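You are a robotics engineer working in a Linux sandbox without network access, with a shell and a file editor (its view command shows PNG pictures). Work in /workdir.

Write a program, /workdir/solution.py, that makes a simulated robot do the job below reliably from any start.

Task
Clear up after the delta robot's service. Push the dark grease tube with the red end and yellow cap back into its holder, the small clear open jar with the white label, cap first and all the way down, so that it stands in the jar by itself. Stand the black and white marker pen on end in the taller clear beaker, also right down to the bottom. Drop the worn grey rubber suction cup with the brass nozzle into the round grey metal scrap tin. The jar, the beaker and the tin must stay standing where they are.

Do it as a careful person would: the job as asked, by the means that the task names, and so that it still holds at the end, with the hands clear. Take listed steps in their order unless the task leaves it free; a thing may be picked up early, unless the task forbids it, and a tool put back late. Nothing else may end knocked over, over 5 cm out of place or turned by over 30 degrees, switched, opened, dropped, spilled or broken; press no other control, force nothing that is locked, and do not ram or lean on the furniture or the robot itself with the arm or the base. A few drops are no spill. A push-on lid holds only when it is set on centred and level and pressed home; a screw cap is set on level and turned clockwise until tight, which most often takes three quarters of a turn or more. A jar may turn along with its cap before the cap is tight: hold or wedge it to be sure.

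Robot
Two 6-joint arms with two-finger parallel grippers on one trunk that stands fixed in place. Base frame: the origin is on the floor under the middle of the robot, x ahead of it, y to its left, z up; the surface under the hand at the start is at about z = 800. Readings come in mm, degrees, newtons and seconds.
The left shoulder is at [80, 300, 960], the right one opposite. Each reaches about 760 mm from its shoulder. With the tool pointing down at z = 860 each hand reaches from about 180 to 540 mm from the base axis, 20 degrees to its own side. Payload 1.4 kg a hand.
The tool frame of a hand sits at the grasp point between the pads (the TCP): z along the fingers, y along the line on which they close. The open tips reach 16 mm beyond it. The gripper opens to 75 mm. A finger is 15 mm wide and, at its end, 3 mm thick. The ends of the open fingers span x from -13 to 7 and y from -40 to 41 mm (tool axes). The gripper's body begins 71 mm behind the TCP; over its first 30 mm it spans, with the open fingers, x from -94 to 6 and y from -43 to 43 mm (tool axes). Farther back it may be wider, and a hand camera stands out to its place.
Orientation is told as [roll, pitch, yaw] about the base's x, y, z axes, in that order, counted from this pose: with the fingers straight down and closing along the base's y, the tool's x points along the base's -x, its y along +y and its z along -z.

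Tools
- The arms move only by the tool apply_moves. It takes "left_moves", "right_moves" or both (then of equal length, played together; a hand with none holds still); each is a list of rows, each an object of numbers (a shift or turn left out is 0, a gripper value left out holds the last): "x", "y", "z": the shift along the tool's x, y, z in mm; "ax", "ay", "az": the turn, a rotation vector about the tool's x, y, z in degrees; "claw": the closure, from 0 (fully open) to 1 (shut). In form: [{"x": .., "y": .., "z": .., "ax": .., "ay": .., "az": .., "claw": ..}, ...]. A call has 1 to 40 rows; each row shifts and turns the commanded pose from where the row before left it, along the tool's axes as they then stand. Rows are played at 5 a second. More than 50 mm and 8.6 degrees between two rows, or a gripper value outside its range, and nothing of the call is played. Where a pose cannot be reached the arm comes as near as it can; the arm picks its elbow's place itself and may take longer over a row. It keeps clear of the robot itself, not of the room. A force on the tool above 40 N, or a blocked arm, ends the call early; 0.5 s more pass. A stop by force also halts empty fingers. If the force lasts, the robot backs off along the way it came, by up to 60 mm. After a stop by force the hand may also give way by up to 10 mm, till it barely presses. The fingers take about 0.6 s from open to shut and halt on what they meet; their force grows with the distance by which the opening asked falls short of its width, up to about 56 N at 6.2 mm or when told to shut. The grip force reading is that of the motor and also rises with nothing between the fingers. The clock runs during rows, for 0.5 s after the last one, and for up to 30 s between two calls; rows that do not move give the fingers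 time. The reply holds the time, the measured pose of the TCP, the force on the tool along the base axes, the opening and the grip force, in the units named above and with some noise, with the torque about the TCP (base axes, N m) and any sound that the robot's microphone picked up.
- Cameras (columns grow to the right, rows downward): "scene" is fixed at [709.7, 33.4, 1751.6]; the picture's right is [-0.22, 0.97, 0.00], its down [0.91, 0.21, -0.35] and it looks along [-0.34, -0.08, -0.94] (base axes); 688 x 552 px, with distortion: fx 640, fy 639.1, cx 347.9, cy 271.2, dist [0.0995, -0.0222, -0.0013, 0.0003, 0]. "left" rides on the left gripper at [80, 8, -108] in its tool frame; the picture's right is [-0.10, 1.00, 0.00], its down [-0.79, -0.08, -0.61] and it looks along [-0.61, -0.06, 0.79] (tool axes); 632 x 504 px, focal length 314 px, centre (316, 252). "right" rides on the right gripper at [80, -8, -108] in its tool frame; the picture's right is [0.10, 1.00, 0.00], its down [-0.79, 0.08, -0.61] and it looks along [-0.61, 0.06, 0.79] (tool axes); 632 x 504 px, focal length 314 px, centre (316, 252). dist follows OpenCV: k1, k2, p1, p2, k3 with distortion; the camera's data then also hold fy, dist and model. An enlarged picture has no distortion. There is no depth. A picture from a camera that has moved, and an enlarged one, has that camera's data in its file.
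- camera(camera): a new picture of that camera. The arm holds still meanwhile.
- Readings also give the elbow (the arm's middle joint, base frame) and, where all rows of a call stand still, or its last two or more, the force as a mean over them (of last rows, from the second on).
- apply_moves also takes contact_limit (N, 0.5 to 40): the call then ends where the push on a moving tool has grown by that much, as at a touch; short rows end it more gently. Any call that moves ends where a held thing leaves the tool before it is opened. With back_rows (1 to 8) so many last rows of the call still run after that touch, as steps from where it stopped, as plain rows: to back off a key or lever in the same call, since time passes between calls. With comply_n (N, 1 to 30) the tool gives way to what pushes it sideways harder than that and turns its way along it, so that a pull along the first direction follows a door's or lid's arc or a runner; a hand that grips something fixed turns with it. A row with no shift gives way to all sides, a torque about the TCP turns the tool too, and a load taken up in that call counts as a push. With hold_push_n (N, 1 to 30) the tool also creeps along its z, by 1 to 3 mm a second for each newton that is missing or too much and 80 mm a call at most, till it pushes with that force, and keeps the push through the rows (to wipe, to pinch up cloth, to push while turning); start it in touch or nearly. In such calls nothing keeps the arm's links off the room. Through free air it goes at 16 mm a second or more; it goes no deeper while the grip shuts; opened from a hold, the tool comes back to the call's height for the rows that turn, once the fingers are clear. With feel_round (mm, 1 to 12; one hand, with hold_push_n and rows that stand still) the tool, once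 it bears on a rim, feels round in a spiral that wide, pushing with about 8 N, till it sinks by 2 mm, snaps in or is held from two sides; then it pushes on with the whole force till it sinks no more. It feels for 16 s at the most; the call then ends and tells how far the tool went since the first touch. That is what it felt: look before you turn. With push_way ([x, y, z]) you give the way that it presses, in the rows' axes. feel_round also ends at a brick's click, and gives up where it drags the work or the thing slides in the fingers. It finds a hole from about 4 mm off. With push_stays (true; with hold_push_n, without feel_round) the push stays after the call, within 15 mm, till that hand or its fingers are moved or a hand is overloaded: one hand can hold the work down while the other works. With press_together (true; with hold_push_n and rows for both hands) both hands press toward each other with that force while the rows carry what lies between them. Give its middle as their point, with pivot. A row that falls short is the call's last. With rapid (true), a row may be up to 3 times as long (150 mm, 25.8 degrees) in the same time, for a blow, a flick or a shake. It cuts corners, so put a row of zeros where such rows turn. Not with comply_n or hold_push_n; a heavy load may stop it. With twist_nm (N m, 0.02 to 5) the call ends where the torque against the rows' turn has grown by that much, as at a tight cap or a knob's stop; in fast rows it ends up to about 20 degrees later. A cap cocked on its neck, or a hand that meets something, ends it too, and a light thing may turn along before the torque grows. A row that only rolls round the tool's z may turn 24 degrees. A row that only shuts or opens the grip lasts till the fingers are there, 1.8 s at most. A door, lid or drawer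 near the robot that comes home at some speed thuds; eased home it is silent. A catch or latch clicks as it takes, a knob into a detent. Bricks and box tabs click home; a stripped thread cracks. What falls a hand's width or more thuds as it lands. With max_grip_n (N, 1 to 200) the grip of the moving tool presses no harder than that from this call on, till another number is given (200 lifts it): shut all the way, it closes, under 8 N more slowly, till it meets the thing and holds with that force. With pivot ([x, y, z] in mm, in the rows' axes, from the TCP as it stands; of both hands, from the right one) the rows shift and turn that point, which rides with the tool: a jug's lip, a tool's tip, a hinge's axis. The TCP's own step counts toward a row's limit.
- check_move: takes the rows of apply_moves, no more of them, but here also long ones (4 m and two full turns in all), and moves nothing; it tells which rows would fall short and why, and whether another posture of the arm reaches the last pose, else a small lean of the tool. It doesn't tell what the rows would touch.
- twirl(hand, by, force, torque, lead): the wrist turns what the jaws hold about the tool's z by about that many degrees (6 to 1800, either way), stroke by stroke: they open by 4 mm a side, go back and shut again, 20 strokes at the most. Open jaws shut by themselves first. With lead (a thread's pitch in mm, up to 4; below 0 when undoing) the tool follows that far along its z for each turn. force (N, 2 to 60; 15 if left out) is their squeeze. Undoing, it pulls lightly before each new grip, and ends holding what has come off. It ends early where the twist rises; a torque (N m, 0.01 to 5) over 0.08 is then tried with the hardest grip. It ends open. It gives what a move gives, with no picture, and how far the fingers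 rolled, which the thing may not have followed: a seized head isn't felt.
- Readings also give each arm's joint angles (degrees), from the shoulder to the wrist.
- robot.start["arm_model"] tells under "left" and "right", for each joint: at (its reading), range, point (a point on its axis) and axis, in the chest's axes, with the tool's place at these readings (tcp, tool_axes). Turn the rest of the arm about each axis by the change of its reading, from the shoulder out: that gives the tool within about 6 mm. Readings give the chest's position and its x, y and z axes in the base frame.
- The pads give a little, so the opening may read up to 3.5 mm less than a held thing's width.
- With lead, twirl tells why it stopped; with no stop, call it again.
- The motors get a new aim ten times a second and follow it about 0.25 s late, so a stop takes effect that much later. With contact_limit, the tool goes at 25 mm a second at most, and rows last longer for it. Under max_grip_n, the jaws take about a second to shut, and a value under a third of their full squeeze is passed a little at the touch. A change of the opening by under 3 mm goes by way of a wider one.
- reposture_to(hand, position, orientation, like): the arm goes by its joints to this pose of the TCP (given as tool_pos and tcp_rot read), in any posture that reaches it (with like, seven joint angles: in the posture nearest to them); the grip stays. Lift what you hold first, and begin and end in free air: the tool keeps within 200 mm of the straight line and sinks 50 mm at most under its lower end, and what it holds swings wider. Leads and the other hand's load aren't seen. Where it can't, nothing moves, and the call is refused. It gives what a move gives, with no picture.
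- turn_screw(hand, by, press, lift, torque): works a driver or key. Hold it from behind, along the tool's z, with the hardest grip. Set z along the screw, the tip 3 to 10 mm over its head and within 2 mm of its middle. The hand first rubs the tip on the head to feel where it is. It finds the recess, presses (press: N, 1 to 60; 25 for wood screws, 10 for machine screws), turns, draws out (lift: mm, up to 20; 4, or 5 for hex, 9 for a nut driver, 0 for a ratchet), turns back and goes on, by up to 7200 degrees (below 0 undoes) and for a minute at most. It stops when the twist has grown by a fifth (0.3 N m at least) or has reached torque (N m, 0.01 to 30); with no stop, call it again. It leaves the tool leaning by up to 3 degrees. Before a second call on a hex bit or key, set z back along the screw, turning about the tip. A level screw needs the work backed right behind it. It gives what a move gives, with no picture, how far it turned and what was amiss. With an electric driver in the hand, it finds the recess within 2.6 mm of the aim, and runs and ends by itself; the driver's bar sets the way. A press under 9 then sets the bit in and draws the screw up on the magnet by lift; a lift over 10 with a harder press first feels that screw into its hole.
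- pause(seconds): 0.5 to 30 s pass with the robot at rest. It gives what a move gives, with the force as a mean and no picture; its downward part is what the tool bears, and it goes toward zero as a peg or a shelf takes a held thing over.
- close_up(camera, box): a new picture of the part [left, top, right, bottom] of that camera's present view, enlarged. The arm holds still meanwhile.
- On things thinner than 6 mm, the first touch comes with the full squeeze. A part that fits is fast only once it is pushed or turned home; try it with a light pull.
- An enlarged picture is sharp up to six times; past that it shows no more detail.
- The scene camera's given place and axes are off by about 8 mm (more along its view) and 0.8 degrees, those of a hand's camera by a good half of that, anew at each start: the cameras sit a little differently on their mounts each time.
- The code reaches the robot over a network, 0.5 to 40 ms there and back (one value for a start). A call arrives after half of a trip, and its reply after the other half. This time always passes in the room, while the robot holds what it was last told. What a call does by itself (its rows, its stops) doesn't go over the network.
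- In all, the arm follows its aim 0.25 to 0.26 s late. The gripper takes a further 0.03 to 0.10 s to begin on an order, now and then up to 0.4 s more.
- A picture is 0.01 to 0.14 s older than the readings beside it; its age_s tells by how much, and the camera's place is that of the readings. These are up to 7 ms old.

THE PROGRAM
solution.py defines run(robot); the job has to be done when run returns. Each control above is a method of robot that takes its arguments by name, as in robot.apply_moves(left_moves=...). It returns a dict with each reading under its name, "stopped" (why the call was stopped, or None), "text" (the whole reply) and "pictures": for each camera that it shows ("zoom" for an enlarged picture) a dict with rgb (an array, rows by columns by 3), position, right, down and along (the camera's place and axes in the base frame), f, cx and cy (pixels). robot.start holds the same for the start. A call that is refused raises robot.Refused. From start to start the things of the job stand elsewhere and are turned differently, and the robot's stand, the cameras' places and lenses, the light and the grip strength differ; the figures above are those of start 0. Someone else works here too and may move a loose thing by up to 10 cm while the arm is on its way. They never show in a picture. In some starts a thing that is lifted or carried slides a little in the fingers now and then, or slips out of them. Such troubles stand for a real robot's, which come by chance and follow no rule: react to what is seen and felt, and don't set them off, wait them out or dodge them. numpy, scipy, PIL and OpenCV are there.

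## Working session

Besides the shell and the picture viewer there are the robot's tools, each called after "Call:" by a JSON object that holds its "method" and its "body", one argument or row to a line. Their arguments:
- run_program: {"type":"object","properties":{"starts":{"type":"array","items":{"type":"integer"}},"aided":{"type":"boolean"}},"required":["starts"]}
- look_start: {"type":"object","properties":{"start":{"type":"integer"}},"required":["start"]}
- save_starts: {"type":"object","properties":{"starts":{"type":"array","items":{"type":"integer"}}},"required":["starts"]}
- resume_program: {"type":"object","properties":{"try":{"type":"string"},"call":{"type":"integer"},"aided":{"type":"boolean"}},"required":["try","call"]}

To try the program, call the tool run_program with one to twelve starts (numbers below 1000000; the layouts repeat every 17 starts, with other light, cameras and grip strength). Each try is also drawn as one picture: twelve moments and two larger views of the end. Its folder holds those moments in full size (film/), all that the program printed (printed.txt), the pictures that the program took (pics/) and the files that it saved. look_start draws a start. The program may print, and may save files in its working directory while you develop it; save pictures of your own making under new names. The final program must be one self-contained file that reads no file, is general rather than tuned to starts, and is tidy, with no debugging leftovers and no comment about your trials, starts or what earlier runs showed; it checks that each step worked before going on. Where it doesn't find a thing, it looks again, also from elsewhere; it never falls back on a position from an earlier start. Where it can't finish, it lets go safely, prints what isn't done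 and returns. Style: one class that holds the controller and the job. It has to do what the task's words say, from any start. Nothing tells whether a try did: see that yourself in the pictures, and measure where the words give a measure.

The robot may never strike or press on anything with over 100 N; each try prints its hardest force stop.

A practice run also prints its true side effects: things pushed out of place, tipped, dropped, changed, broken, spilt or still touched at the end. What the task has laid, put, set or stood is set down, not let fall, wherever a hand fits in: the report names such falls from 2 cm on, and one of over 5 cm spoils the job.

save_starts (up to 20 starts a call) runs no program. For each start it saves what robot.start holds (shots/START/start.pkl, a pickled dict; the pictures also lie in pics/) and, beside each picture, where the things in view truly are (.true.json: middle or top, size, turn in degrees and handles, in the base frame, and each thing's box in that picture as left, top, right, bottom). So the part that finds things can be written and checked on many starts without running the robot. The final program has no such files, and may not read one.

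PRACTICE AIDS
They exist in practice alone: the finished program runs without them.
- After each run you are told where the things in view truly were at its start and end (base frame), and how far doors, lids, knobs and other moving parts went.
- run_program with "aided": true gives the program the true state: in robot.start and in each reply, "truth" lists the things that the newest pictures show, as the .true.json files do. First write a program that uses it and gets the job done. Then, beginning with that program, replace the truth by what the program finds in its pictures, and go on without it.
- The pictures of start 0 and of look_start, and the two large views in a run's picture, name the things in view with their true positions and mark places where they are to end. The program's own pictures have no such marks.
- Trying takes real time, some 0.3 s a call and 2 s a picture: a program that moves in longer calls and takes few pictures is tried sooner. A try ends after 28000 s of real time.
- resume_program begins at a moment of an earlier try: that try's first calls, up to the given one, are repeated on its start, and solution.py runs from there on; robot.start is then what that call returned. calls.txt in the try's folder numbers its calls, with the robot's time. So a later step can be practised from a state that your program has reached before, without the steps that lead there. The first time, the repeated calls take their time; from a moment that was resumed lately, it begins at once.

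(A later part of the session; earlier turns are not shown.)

```bash
cd /workdir && sed -n 900,1250p solution.py
```

```text
        return self.tool(thing.hand, state) @ pose if thing.hand else pose

    def in_camera(self, camera, name, state):
        pose = self.tool(camera, state) if name == "fingers" else self.pose(name, state)
        return inv(self.camera(camera, state)) @ pose

    def holding(self, name):
        """The hand that holds a thing, or None."""
        return self.things[name].hand if name in self.things else None

    def load(self, hand):
        """The name of what this hand holds and its pose in the tool frame, or None."""
        for name, thing in self.things.items():
            if thing.hand == hand:
                return name, inv(self.tool(hand)) @ self.pose(name)
        return None

    def free_hands(self):
        return [hand for hand in HANDS if not self.load(hand)]

    def believe(self, name, pose, deviations, hand=None):
        """Starts afresh on a thing; a held thing's pose is given in its hand's tool frame."""
        slot = self.slots[name]
        self.things[name] = Record(pose=pose, hand=hand)
        self.state[slot], self.doubt[slot], self.doubt[:, slot] = 0, 0, 0
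        self.loosen(name, deviations)

    def loosen(self, name, deviations):
        slot = self.slots[name]
        self.doubt[slot, slot] += own_axes(name, self.things[name].pose, deviations)

    def linearise(self, view, name, pose, state):
        """How a thing should lie off this pose in a camera, how that varies with the state, and its covariance."""
        probes = state + 0.01 * np.eye(len(state) + 1, len(state), -1)
        offsets = untwist(around(-middle(name), inv(pose) @ self.in_camera(view.camera, name, probes)))
        slopes = (offsets[1:] - offsets[0]).T / 0.01
        unmodelled = np.eye(6) * 0.01 if name == "fingers" else np.eye(6) * 0.12 + sight_doubt(name, pose)
        return offsets[0], slopes, slopes @ self.doubt @ slopes.T + unmodelled

    def absorb(self, view, name, found, gate=30):
        """Takes a match into the filter, unless it is too far from what is believed."""
        state = self.state
        for _ in range(3):
            offset, slopes, spread = self.linearise(view, name, found.pose, state)
            offset = offset + slopes @ (self.state - state)
            firmness = np.linalg.inv(spread)
            left = np.linalg.inv(found.firmness + firmness)
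            change = left @ (found.pull - found.firmness @ offset)
            gain = self.doubt @ slopes.T @ firmness
            state = self.state + gain @ change
        if change @ firmness @ change + (offset + change) @ found.firmness @ (offset + change) > gate:
            return False
        self.state, self.doubt = state, self.doubt - gain @ (spread - left) @ gain.T
        self.doubt = (self.doubt + self.doubt.T) / 2
        return True

    # Looking

    def picture(self, camera, name=None):
        """A new view, enlarged round a thing if one is named, with the robot masked out."""
        if name:
            lens, centre = self.lenses[camera], apply(self.in_camera(camera, name, self.state), middle(name))
            size = np.array(lens.free.shape[::-1])
            half = size / 2 * np.clip((extent(name) + 40) * lens.f / max(centre[2], 1) / (size[1] / 2), 0.2, 1)
            spot = np.clip(pixels(lens, centre), half, size - half)
            box = [int(edge) for edge in np.r_[spot - half, spot + half]]
            view = make_view(self.robot.close_up(camera=camera, box=box)["pictures"]["zoom"])
        else:
            view = make_view(self.robot.camera(camera=camera)["pictures"][camera])
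        return self.masked(view, camera)

    def masked(self, view, camera):
        """The view with what the arms and hands hide marked as not free."""
        view.camera = camera
        if camera in HANDS:
            self.reading[camera] = view.given @ inv(self.mounts[camera])
        for hand, arm in self.arms.items():
            tool = self.tool(hand)
            if hand == camera:
                parts = [placed(tool, part) for part in hand_parts(self.gap[hand])[:4]]
            else:
                parts = arm_parts(arm, solve(arm, tool), self.gap[hand])
            for part in parts:
                cover(view, placed(inv(self.camera(camera)), part), 1 if hand == camera else 6)
        return view

    def screens(self, view, name):
        """The other things, which may hide this one, as (name, pose in the camera's axes)."""
        others = [(other, self.pose(other)) for other in self.things if other not in (name, "beaker")]
        return [(other, inv(self.camera(view.camera)) @ pose) for other, pose in others + [("panel", self.panel)]]

    def fit(self, view, name, leeway=None):
        """Matches a thing round where it is believed to be, with more leeway if given."""
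        expected = self.in_camera(view.camera, name, self.state)
        spread = self.linearise(view, name, expected, self.state)[2]
        if leeway is not None:
            spread = spread + own_axes(name, self.things[name].pose, leeway)
        return match(view, name, expected, spread, [] if name == "fingers" else self.screens(view, name))

    def learn(self, view, skip=()):
        """Refines the beliefs from all things that show clearly in a view, the clearest first."""
        fits = {name: self.fit(view, name) for name in self.things if name not in skip}
        clear = [name for name, found in fits.items() if found.seen > 0.5 and found.score > GOOD[name] + 0.05]
        for name in sorted(clear, key=lambda name: -fits[name].seen * (fits[name].score - GOOD[name])):
            self.absorb(view, name, fits[name], gate=20)

    def check(self, view, name):
        """Tells whether a thing is "there", has "moved" a little, is "gone", or is "hidden" in this view."""
        leeway = (8, 1, 8, 2, 10, 2) if self.things[name].hand else (12, 12, 0.5, 0.5, 0.5, 8)
        near, wide = self.fit(view, name), self.fit(view, name, leeway)
        better = wide.seen > 0.35 and wide.score > max(near.score + 0.1, GOOD[name] + 0.05)
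        if not better and near.seen > 0.25 and near.score > GOOD[name] and self.absorb(view, name, near):
            return "there"
        if wide.seen > 0.35 and wide.score > GOOD[name] + 0.05:
            self.loosen(name, np.multiply(leeway, 2))
            self.absorb(view, name, wide, gate=np.inf)
            return "moved"
        missing = near.score < GOOD[name] * (1 if view.camera == "scene" else 0.6)
        return "gone" if missing and near.seen > (0.3 if self.holding(name) else 0.6) else "hidden"

    def candidates(self, view, name, poses, deviations, scaled=True):
        """Matches a thing round each of these poses, at a free scale or not; gives the plausible fits, best first."""
        camera, screens, ranked = self.camera(view.camera), self.screens(view, name), []
        for pose in poses:
            expected = inv(camera) @ pose
            doubt = own_axes(name, pose, deviations) + scaled * sight_doubt(name, expected)
            found = match(view, name, expected, doubt, screens)
            if found.seen > 0.35 and found.score > GOOD[name] * 0.8:
                ranked.append((found.score * found.seen ** 0.3, camera @ found.pose))
        return sorted(ranked, key=lambda entry: -entry[0])

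    def confirm(self, camera, name, pose, deviations, least):
        """Believes a thing to be at a pose if an enlarged picture bears that out with at least this score."""
        self.believe(name, pose, deviations)
        view = self.picture(camera, name)
        expected = self.in_camera(camera, name, self.state)
        doubt = own_axes(name, pose, np.minimum(deviations, (4, 4, 4, 8, 8, 8))) + sight_doubt(name, expected)
        found = match(view, name, expected, doubt, self.screens(view, name))
        if found.seen > 0.6 and found.score > least and self.absorb(view, name, found, gate=np.inf):
            return True
        del self.things[name]
        return False

    def is_plausible(self, view, name, pose):
        """Whether a match is neither in a holder's place, nor in the panel's, nor a part of a tray."""
        spot = apply(pose, middle(name))
        for holder in self.things.keys() & HOLDERS.values():
            if np.linalg.norm((spot - self.pose(holder)[:3, 3])[:2]) < profile(holder)[1, 0]:
                return False
        if name in HOLDERS and is_tray(view, name, inv(self.camera(view.camera)) @ pose):
            return False
        return distance_to_panel(apply(inv(self.panel), spot)) > 0

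    def find(self, view, name):
        """Searches the whole workspace in a view for a thing at rest."""
        self.things.pop(name, None)
        ranked = []
        for poses in resting(name):
            places = sweep(view, self.camera(view.camera), name, poses)
            places = islice((pose for pose in places if self.is_plausible(view, name, pose)), 5)
            fits = self.candidates(view, name, places, (2, 2, 0.3, 0.7, 0.7, 7))
            ranked += [(score, pose) for score, pose in fits if self.is_plausible(view, name, pose)]
            if ranked and max(score for score, _ in ranked) > GOOD[name] + 0.15:
                break
        for score, pose in sorted(ranked, key=lambda entry: -entry[0])[:3]:
            level = 0.3 if abs(pose[2, 2]) > 0.95 or name == "pen" else 5
            least = GOOD[name] * (0.85 if score > GOOD[name] + 0.1 else 1)
            if self.confirm(view.camera, name, settled(name, pose), (40, 40, level, level, level, 10), least):
                return True
        return False

    def look(self, camera, *names):
        """Takes a picture, learns from it, and tells for each named thing what check does."""
        view = self.picture(camera)
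        self.learn(view, skip=names)
        return [self.check(view, name) for name in names]

    def search(self, name):
        """Looks for a thing in a new view of the scene, with any load moved aside, then from each free hand."""
        for hand in filter(self.load, HANDS):
            self.step_aside(hand)
        if self.find(self.picture("scene"), name):
            return True
        for hand in self.free_hands():
            side = HANDS[hand]
            for y, heading in ((75, 45), (225, 15)):
                self.travel(hand, shifted([400, side * y, 1070]) @ pointing(-side * heading, 30), FULL_GAP)
                view = self.picture(hand)
                self.learn(view)
                if self.find(view, name):
                    break
            self.park(hand)
            if name in self.things or self.find(self.picture("scene"), name):
                return True
        return False

    def survey(self, *needed):
        """Brings the things on the table up to date; the needed ones have to be found."""
        view, parked = self.picture("scene"), not any(map(self.load, HANDS))
        if parked:
            self.panel = panel_in(view, self.camera("scene"))
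        for name in ("jar", "tin", "cup", "pen", "tube", "beaker"):
            if name in self.put_away or self.holding(name):
                continue
            if name not in self.things or self.check(view, name) == "gone":
                self.find(view, name)
        if parked:
            self.trays = trays_in(view, self.camera("scene"), {name: self.pose(name) for name in self.things})
        for name in needed:
            if name not in self.things and not self.search(name):
                raise RuntimeError(f"the {name} is not to be seen")
        for name in self.put_away:
            if HOLDERS[name] in self.things and apart(self.pose(name), self.pose(HOLDERS[name]))[0] > 150:
                self.presume_inside(name)

    def presume_inside(self, name):
        """Believes a thing to stand in its holder, so that the arms keep clear of it there."""
        self.believe(name, raised(self.pose(HOLDERS[name]), FLOOR), (10, 10, 3, 10, 10, 90))

    def is_inside(self, name):
        """Whether a thing is seen down in its holder."""
        holder = HOLDERS[name]
        self.presume_inside(name)
        if name == "cup":
            return dark_spot(self.picture("scene", holder), self.in_camera("scene", holder, self.state)) > 13
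        poses, deviations = poses_inside(name, self.pose(holder))
        for camera in ("scene", *HANDS):
            for score, pose in self.candidates(self.picture(camera, name), name, poses, deviations, scaled=False)[:1]:
                if score > GOOD[name] and stands_inside(name, pose, self.pose(holder)):
                    self.believe(name, pose, (3, 3, 3, 3, 3, 3))
                    return True
        return False

    # Moving

    def joint_room(self, hand, angles):
        """How far an arm is from the limits of its joints; a degree counts as 2 mm."""
        return 2 * slack(self.arms[hand], angles - self.state[self.slots[hand, "zeros"]])

    def room(self, hand, tools, gap, load=None):
        """The clearance of an arm and its load at these tool poses, from all things and from its own limits."""
        arm = self.arms[hand]
        angles = solve(arm, tools)
        off_shoulder = np.linalg.norm(apply(tools, HAND_CAMERA) - arm.points[1], axis=-1) - 75
        room = np.minimum(self.joint_room(hand, angles), off_shoulder)
        reached = room > -5
        if reached.any():
            parts = arm_parts(arm, angles[reached], gap)
            if load:
                parts.append(placed(tools[reached] @ load[1], filling(load[0])))
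            room[reached] = np.minimum(room[reached], self.clearance(hand, np.concatenate(parts, -2)))
        return room

    def clearance(self, hand, balls):
        """How far the balls of an arm are from the table, all that is on it and the other hand.

        The fingertips, which are the smallest balls, may come down to the table.
        """
        points, (x, y, z, radii) = balls[..., :3], np.moveaxis(balls, -1, 0)
        distances = [z - TABLE + 12 * (radii < 6), np.hypot(*np.maximum([FAR_CORNER - x, FAR_CORNER - abs(y)], 0))]
        for name, thing in self.things.items():
            if thing.hand != hand:
                distances.append(distance_to(name, apply(inv(self.pose(name)), points)))
        if self.trays is not None:
            cells = np.clip((points[..., :2] - MAP_CORNER) // MAP_CELL, 0, np.subtract(MAP_SHAPE, 1)).astype(int)
            distances.append(np.hypot(self.trays[cells[..., 0], cells[..., 1]], np.maximum(z - TABLE - TRAY_HEIGHT, 0)))
            distances.append(distance_to_panel(apply(inv(self.panel), points)))
        other = self.tool(other_hand(hand))
        for centre, radius in (([-10, 0, -20], 60), ([-44, 0, -110], 85), (HAND_CAMERA, 35)):
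            distances.append(np.linalg.norm(points - apply(other, centre), axis=-1) - radius)
        return (np.min(distances, 0) - radii).min(-1)

    def play(self, hand, aims, gap=None, rest=1, **options):
        """Sends the arm through these aims; gives why it stopped early, or None."""
        steps = untwist(inv(np.stack([self.aim[hand], *aims])[:-1]) @ aims)
        rows = [dict(zip(("x", "y", "z", "ax", "ay", "az"), step.tolist())) for step in steps]
        rows += [{} for _ in range(rest)]
        if gap is not None:
            rows[0]["claw"] = float(np.clip(1 - gap / FULL_GAP, 0, 1))
        for first in range(0, len(rows), 40):
            reply = self.robot.apply_moves(**{hand + "_moves": rows[first:first + 40]}, **options)
            self.read(reply)
            stopped = reply["stopped"] or next((key for key in reply if "out of reach" in key), None)
            if stopped:
                self.aim[hand] = self.reading[hand]
                return stopped
        self.aim[hand] = aims[-1]
        return None

    def follow(self, hand, path, pace, gap=None, exact=True):
        """Takes the tool along true poses at pace mm a row, then corrects for the soft joints if it has to be exact.

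        On a short way the aim keeps the lead that it has over the reading.
        """
        wanted = self.reading_for(hand, path[-1])
        way = way_along(path)
        most = np.repeat([10, 2], 3) * (way[-1] < 120)
        lead = twist(np.clip(untwist(inv(self.reading[hand]) @ self.aim[hand]), -most, most))
        aims = path @ between(inv(path[0]) @ self.aim[hand], inv(path[-1]) @ wanted @ lead, way / way[-1])
        stopped = self.play(hand, paced(aims, way, pace), gap)
        for _ in range(3 if exact else 0):
            shift, angle = apart(self.reading[hand], wanted)
            if stopped or shift < 1.2 and angle < 0.8 or shift > 20 or angle > 6:
                break
            stopped = self.play(hand, (self.aim[hand] @ inv(self.reading[hand]) @ wanted)[None])
        if stopped or apart(self.reading[hand], wanted)[0] > 25:
            raise RuntimeError(f"the {hand} arm did not get where it should: {stopped or 'it fell short'}")

    def go(self, hand, goal, pace=12, **options):
        """Goes straight to a pose."""
        self.follow(hand, between(self.tool(hand), goal, np.array([0, 1])), pace, **options)

    def retreat(self, hand, goal):
        """Backs a hand away towards a pose, as far as it gets."""
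        with suppress(RuntimeError):
            self.go(hand, goal, exact=False)

    def travel(self, hand, goal, gap=None):
        """Goes to a pose by the shortest of many arcs that keeps clear of everything."""
        arm, load, shares = self.arms[hand], self.load(hand), np.linspace(0, 1, 33)
        ends = np.stack([self.tool(hand), goal])
        line = tool_at(arm, np.linspace(*solve(arm, ends), len(shares)))
        line = line @ between(*(inv(line[[0, -1]]) @ ends), shares)
        width = self.gap[hand] if load else max(self.gap[hand], gap or 0)
        first, last = self.room(hand, ends, width, load)
        wanted = np.minimum(np.minimum(first + 100 * shares, last + 100 * (1 - shares)) - 2, 36 if load else 28)
        early, late, back, aside = grid(*[(0, 30, 70, 130, 200)] * 2, (0, -50, -120), (0, -90, 90))
        order = np.argsort(early + late + 1.5 * abs(back) + 2 * abs(aside))
        humps = 6.75 * np.stack([shares * (1 - shares) ** 2, shares ** 2 * (1 - shares)])
        best = np.inf, None
        for batch in np.array_split(order, 9):
            level = np.multiply.outer(np.c_[back, aside][batch], humps.sum(0) / 1.69)
            paths = shifted(np.stack([level[:, 0], level[:, 1], np.c_[early, late][batch] @ humps], -1)) @ line
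            lacks = np.maximum(wanted - self.room(hand, paths, width, load), 0).max(1).round()
            best = min(best, (lacks.min(), paths[lacks.argmin()]), key=lambda entry: entry[0])
            if best[0] == 0:
                break
        if self.room(hand, best[1], width, load).min() < min(first - 5, last - 5, 6):
            raise RuntimeError(f"there is no clear way for the {hand} arm")
        self.follow(hand, best[1], 18 if load else 28, gap, exact=False)

    def park(self, hand):
        """Takes a hand out of the way, to where its camera overlooks the table."""
        goal = shifted([255, 280 * HANDS[hand], 1020]) @ pointing(-35 * HANDS[hand], 52)
        if apart(self.tool(hand), goal)[0] > 25:
            self.travel(hand, goal, None if self.load(hand) else FULL_GAP)

    def step_aside(self, hand):
        """Takes a hand and its load to its own side of the table."""
        tool = self.tool(hand)
        x, y, turn = grid((380, 420, 460), HANDS[hand] * np.array([180, 240]), (-30, 0, 30))
```

```bash
cd /workdir && sed -n 1250,1553p solution.py
```

```text
        x, y, turn = grid((380, 420, 460), HANDS[hand] * np.array([180, 240]), (-30, 0, 30))
        tools = shifted(np.c_[x, y, np.full(len(x), tool[2, 3])]) @ about("z", turn) @ frame(tool[:3, :3])
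        self.travel(hand, tools[self.room(hand, tools, self.gap[hand], self.load(hand)).argmax()])

    def set_gap(self, hand, gap, force=200):
        self.play(hand, self.aim[hand][None], gap, rest=3, max_grip_n=force)

    # The job

    def settings(self, hand, name, held):
        """The ways to set a held thing into its holder, as (cost, heading, lean, drop), cheapest first."""
        holder = self.pose(HOLDERS[name])
        heading, lean, drop = grid(np.arange(-120, 121, 10), LEANS[name], DROPS[name])
        tools = setting_pose(name, held, holder, heading, lean, drop)
        rise = length(HOLDERS[name]) + HOVER - drop
        ways = np.stack([tools, raised(tools, rise / 2), raised(tools, rise), withdrawn(tools)])
        room = self.room(hand, ways, width_in(name, held) + RELEASE[name]).min(0)
        tilt = np.degrees(np.arccos(np.minimum(abs((tools @ held)[:, 2, 2]), 1)))
        tilt = np.maximum(tilt / 8, tilt - 26) if name == "cup" else tilt
        costs = crowding(room) + self.strain(hand, tools) + 0.25 * drop + 0.5 * tilt
        return [(costs[i], heading[i], lean[i], drop[i]) for i in np.argsort(costs) if room[i] > 3]

    def strain(self, hand, tools):
        """A cost for an arm that reaches far, a wrist that is swung or rolled far, and a pose that was tried before."""
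        angles = solve(self.arms[hand], tools) - self.arms[hand].at
        costs = 0.03 * abs(angles[..., 4]) + 0.015 * abs(angles[..., 5]) + 0.05 * np.maximum(15 - angles[..., 2], 0)
        for pose in self.tried[hand]:
            shift, angle = apart(pose, tools)
            costs += 6 * ((shift < 20) & (angle < 14))
        return costs

    def grasps(self, hand, name, cramped):
        """The ways to take a thing; cramped ones open less, lean sideways or hold it elsewhere."""
        pose = self.pose(name)
        standing = abs(pose[2, 2]) > 0.8
        rolls = (-25, -12, 0, 12, 25) if cramped and (name == "cup" or not standing) else (0,)
        holds, spares = (CRAMPED_HOLDS[name], (11,)) if cramped else (HOLDS[name], (32, 22))
        heading, pitch, roll, hold, spare = grid(headings_for(name, pose), np.arange(-45, 61, 5), rolls, holds, spares)
        tools = grasp_pose(name, pose, heading, pitch, roll, hold)
        helds = inv(tools) @ pose
        widths = np.array([width_in(name, held) for held in helds])
        gaps, room = np.minimum(widths.round() + spare, FULL_GAP), np.zeros(len(tools))
        ways = backed(tools, [[0], [25], [STANDOFF]])
        for gap in np.unique(gaps):
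            room[gaps == gap] = self.room(hand, ways[:, gaps == gap], gap).min(0)
        possible = (room > (-4 if cramped else 3)) & (self.joint_room(hand, solve(self.arms[hand], ways)).min(0) > 6)
        costs = crowding(room) + self.strain(hand, tools)
        costs += 0.3 * (widths + abs(roll)) + 0.1 * abs(pitch - 40 * standing)
        if name == "cup":
            askew = abs(helds[:, 1, 2])
            costs += askew * (30 - 24 * askew) + 6 * (hold != HOLDS[name][0 if standing else 1])
        return [Record(cost=costs[i], hand=hand, heading=heading[i], pitch=pitch[i], roll=roll[i], hold=hold[i],
                       gap=gaps[i], held=helds[i]) for i in np.flatnonzero(possible)]

    def all_grasps(self, name, cramped=False):
        """The grasps of the free hands, cheapest first."""
        grasps = [grasp for hand in self.free_hands() for grasp in self.grasps(hand, name, cramped)]
        return sorted(grasps, key=lambda grasp: grasp.cost)

    def choose_grasp(self, name):
        """The grasp that is cheapest together with the setting down that it allows; that cost is infinite for none."""
        grasps = self.all_grasps(name)
        best, onward = (np.inf, grasps[0] if grasps else None), {}
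        for grasp in grasps:
            if grasp.cost >= best[0]:
                break
            key = grasp.hand, grasp.hold, *np.round(grasp.held[:3, 2], 1)
            if key not in onward:
                onward[key] = min(self.settings(grasp.hand, name, grasp.held), default=[np.inf])[0]
            best = min(best, (grasp.cost + onward[key], grasp), key=lambda entry: entry[0])
        return best

    def grasp_now(self, name, grasp):
        """The pose of a grasp on the thing as it is now believed to lie."""
        pose = self.pose(name)
        heading = min(headings_for(name, pose), key=lambda heading: abs((heading - grasp.heading + 180) % 360 - 180))
        return grasp_pose(name, pose, heading, grasp.pitch, grasp.roll, grasp.hold)

    def approach(self, name, grasp):
        """Closes in on a thing step by step, looking before each, till the open fingers are round it."""
        hand = grasp.hand
        planned = self.grasp_now(name, grasp)
        self.tried[hand].append(planned)
        self.travel(hand, backed(planned, STANDOFF), grasp.gap)
        for distance in (STANDOFF, 30, 0, 0):
            status, = self.look(hand, name)
            if distance == STANDOFF and status != "there":
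                status, = self.look("scene", name)
            goal = self.grasp_now(name, grasp)
            shift, angle = apart(planned, goal)
            if status == "gone" or shift > (12 if distance == 0 else 40) or angle > 15:
                raise RuntimeError(f"the {name} is no longer where it was")
            planned = goal
            if apart(self.tool(hand), backed(goal, distance))[0] > (8 if distance else 2.5):
                self.go(hand, backed(goal, distance), exact=distance < STANDOFF)

    def pick(self, name, grasp):
        """Takes a thing, makes sure that the fingers have it, and lifts it."""
        self.approach(name, grasp)
        hand, width = grasp.hand, width_in(name, grasp.held)
        self.set_gap(hand, min(width + 14, grasp.gap), SQUEEZE[name])
        self.set_gap(hand, 0, SQUEEZE[name])
        if not (self.gripping[hand] and width * 0.45 - 2 < self.gap[hand] < width + 16):
            self.set_gap(hand, grasp.gap)
            raise RuntimeError(f"the fingers did not close on the {name}")
        tool, self.taken_from[name], self.last_gap[hand] = self.tool(hand), self.pose(name), self.gap[hand]
        self.believe(name, centred(name, inv(tool) @ self.pose(name)), HELD_DOUBT, hand)
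        lifts = np.stack([raised(tool, 35), raised(backed(tool, 25), 15)])
        room = self.room(hand, lifts, self.gap[hand], self.load(hand))
        self.go(hand, lifts[np.minimum(room, 10).argmax()], exact=False)

    def check_load(self, hand, name):
        """Makes sure that a thing is still held, and sees how it lies in the fingers now."""
        if not self.gripping[hand]:
            raise RuntimeError(f"the {name} has slipped out")
        self.loosen(name, (1, 0.2, 1, 0.5, 2, 0.5))
        view = self.picture(hand)
        if name == "cup":
            self.check(view, name)
        elif abs(self.gap[hand] - self.last_gap[hand]) > 2 or self.check(view, name) == "gone":
            self.trace_slide(name, [view, self.picture(other_hand(hand)), self.picture("scene")])
        self.last_gap[hand] = self.gap[hand]
        return view

    def trace_slide(self, name, views):
        """Searches these views for how far the held tube or pen has slid or swung between the pads."""
        hand = self.holding(name)
        held = self.load(hand)[1]
        turn, slide = grid((0, *range(-90, 0, 15), *range(15, 91, 15)), (0, 18, 36))
        guesses = about("y", turn) @ shifted(np.outer(-slide, foot_of(name, held)[1])) @ held

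        def support(guess):
            self.believe(name, guess, SLID_DOUBT, hand)
            return sum(found.seen * max(found.score - 0.3, 0) for found in (self.fit(view, name) for view in views))

        supports = np.array([support(guess) for guess in guesses]) - 0.0005 * (abs(turn) + slide)
        self.believe(name, guesses[supports.argmax()], SLID_DOUBT, hand)
        for view in sorted(views, key=lambda view: -self.fit(view, name).score):
            self.check(view, name)

    def check_holder(self, view, holder):
        """Makes sure from a hand's view and the other cameras that a holder is where it is believed to be."""
        before = self.pose(holder)
        self.learn(view, skip=[name for name, thing in self.things.items() if thing.hand or name == holder])
        statuses = [self.check(view, holder), *self.look(other_hand(view.camera), holder), *self.look("scene", holder)]
        gone = statuses[2] == "gone" or "gone" in statuses and "there" not in statuses and holder != "beaker"
        if gone or apart(before, self.pose(holder))[0] > 15:
            raise RuntimeError(f"the {holder} is no longer where it was")

    def place(self, hand, name):
        """Brings a held thing over its holder, lowers it in step by step, looking before each, and lets go."""
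        holder = HOLDERS[name]
        self.check_load(hand, name)
        held = self.load(hand)[1]
        ways = self.settings(hand, name, held)
        if not ways:
            self.put_down(hand, name)
            raise RuntimeError(f"the {name} cannot be brought into the {holder} as it was held")
        _, heading, lean, drop = ways[0]

        def target(height):
            return setting_pose(name, self.load(hand)[1], self.pose(holder), heading, lean, height)

        rim = length(holder) - FLOOR
        self.tried[hand].append(target(drop))
        self.travel(hand, target(rim + HOVER))
        for height in (rim + 8, max(rim - 25, drop), max(drop, 2)):
            self.check_holder(self.check_load(hand, name), holder)
            if name != "cup" and apart(held, self.load(hand)[1])[1] > 12:
                raise RuntimeError(f"the {name} has swung in the fingers")
            if height > rim:
                self.go(hand, target(rim + 20), exact=False)
            self.go(hand, target(height), pace=8)
        if drop == 0:
            self.go(hand, raised(self.tool(hand), -PRESS), pace=4, exact=False)
        self.release(hand, name)
        self.put_away.add(name)

    def spot_for(self, hand, name):
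        """The tool setting a held thing on a free spot as it rested before, if possible where it is easy to take."""
        held, before = self.load(hand)[1], self.taken_from[name]
        x, y, turn = grid(np.arange(370, 531, 40), np.arange(-240, 281, 40), np.arange(-90, 91, 30))
        centre = apply(before, middle(name)) * [1, 1, 0]
        tools = shifted(np.c_[x, y, 0 * x]) @ about("z", turn) @ shifted(-centre) @ before @ inv(held)
        room = np.minimum(self.room(hand, raised(tools, 25), self.gap[hand], (name, held)),
                          self.room(hand, np.stack([tools, withdrawn(tools)]), self.gap[hand] + RELEASE[name]).min(0))
        order = np.argsort(crowding(room) + 0.02 * apart(self.tool(hand), tools)[0])
        tools, costs = tools[order[room[order] > 3]][:60:3], []
        if not len(tools):
            raise RuntimeError(f"there is no free spot for the {name}")
        for tool in tools if HOLDERS[name] in self.things else ():
            self.believe(name, tool @ held, np.ones(6))
            costs.append(self.choose_grasp(name)[0])
        self.believe(name, held, HELD_DOUBT, hand)
        return tools[np.argmin(costs or 0)]

    def put_down(self, hand, name):
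        """Sets a held thing back on the table."""
        tool = self.spot_for(hand, name)
        self.travel(hand, raised(tool, 35))
        self.go(hand, raised(tool, 2), pace=8)
        self.go(hand, raised(self.tool(hand), -PRESS / 2), pace=4, exact=False)
        self.release(hand, name)

    def release(self, hand, name):
        """Lets go of a thing and backs away from it."""
        pose = self.pose(name)
        self.set_gap(hand, self.gap[hand] + RELEASE[name])
        self.believe(name, pose, (4, 4, 3, 5, 5, 5))
        self.retreat(hand, withdrawn(self.tool(hand)))

    def recover(self):
        """Lifts a load clear of the holders, forgets one that is lost, and parks the free hands."""
        for hand in HANDS:
            if self.load(hand):
                name = self.load(hand)[0]
                self.retreat(hand, raised(self.tool(hand), max(TABLE + 125 - lowest(name, self.pose(name)), 1)))
                if self.gripping[hand]:
                    continue
                del self.things[name]
            tool = self.tool(hand)
            if tool[0, 3] > 290 and tool[2, 3] < 1000:
                self.retreat(hand, withdrawn(tool))
            self.park(hand)

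    def is_done(self, name):
        """Looks over the table and tells whether a thing is in its holder."""
        self.recover()
        self.survey(HOLDERS[name])
        if name in self.things and name not in self.put_away:
            return False
        if self.is_inside(name):
            self.put_away.add(name)
            return True
        self.put_away.discard(name)
        self.things.pop(name, None)
        return False

    def bring(self, name):
        """Takes a thing to its holder, from the table or from the hand that has it."""
        if name not in self.things:
            self.survey(name, HOLDERS[name])
        if not self.holding(name):
            grasp = self.choose_grasp(name)[1] or next(iter(self.all_grasps(name, cramped=True)), None)
            if grasp is None:
                raise RuntimeError(f"neither hand can get at the {name}")
            self.pick(name, grasp)
        hand = self.holding(name)
        self.place(hand, name)
        self.park(hand)

    def give_up(self, name):
        """Sets a thing down if it is still held, and clears the hands. A lost thing may be in its holder after all."""
        with suppress(*self.troubles):
            if self.holding(name):
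                self.put_down(self.holding(name), name)
            self.recover()
        if name not in self.things and HOLDERS[name] in self.things:
            self.presume_inside(name)
            self.put_away.add(name)

    def stow(self, name):
        """Works at one thing till it is seen in its holder; gives what stood in the way if that fails."""
        trouble = "it is not seen there"
        for attempts_left in range(ATTEMPTS, -1, -1):
            try:
                if self.trays is None:
                    self.prepare()
                if self.is_done(name):
                    return None
                if attempts_left:
                    self.bring(name)
            except self.troubles as error:
                trouble = str(error)
        self.give_up(name)
        return trouble

    def prepare(self):
        """Finds each hand's camera by its fingers, clears the view, and sees the table with all cameras."""
        for hand in HANDS:
            view = make_view(self.robot.start["pictures"][hand])
            view.camera = hand
            found = self.fit(view, "fingers")
            if found.score > 0.5:
                self.absorb(view, "fingers", found)
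        for hand in HANDS:
            tool = self.tool(hand)
            self.go(hand, shifted([min(300 - tool[0, 3], 0), 0, 10]) @ tool, pace=25, exact=False)
            self.park(hand)
        self.survey()
        for hand in HANDS:
            self.look(hand)

    def run(self):
        """Stows the things in order, then makes sure that each is still in its holder."""
        troubles = {name: self.stow(name) for name in HOLDERS}
        for name, holder in HOLDERS.items():
            trouble = troubles[name] or self.stow(name)
            if trouble:
                print(f"Not done: the {name} is not in the {holder}: {trouble}.")


def run(robot):
    Job(robot).run()
```

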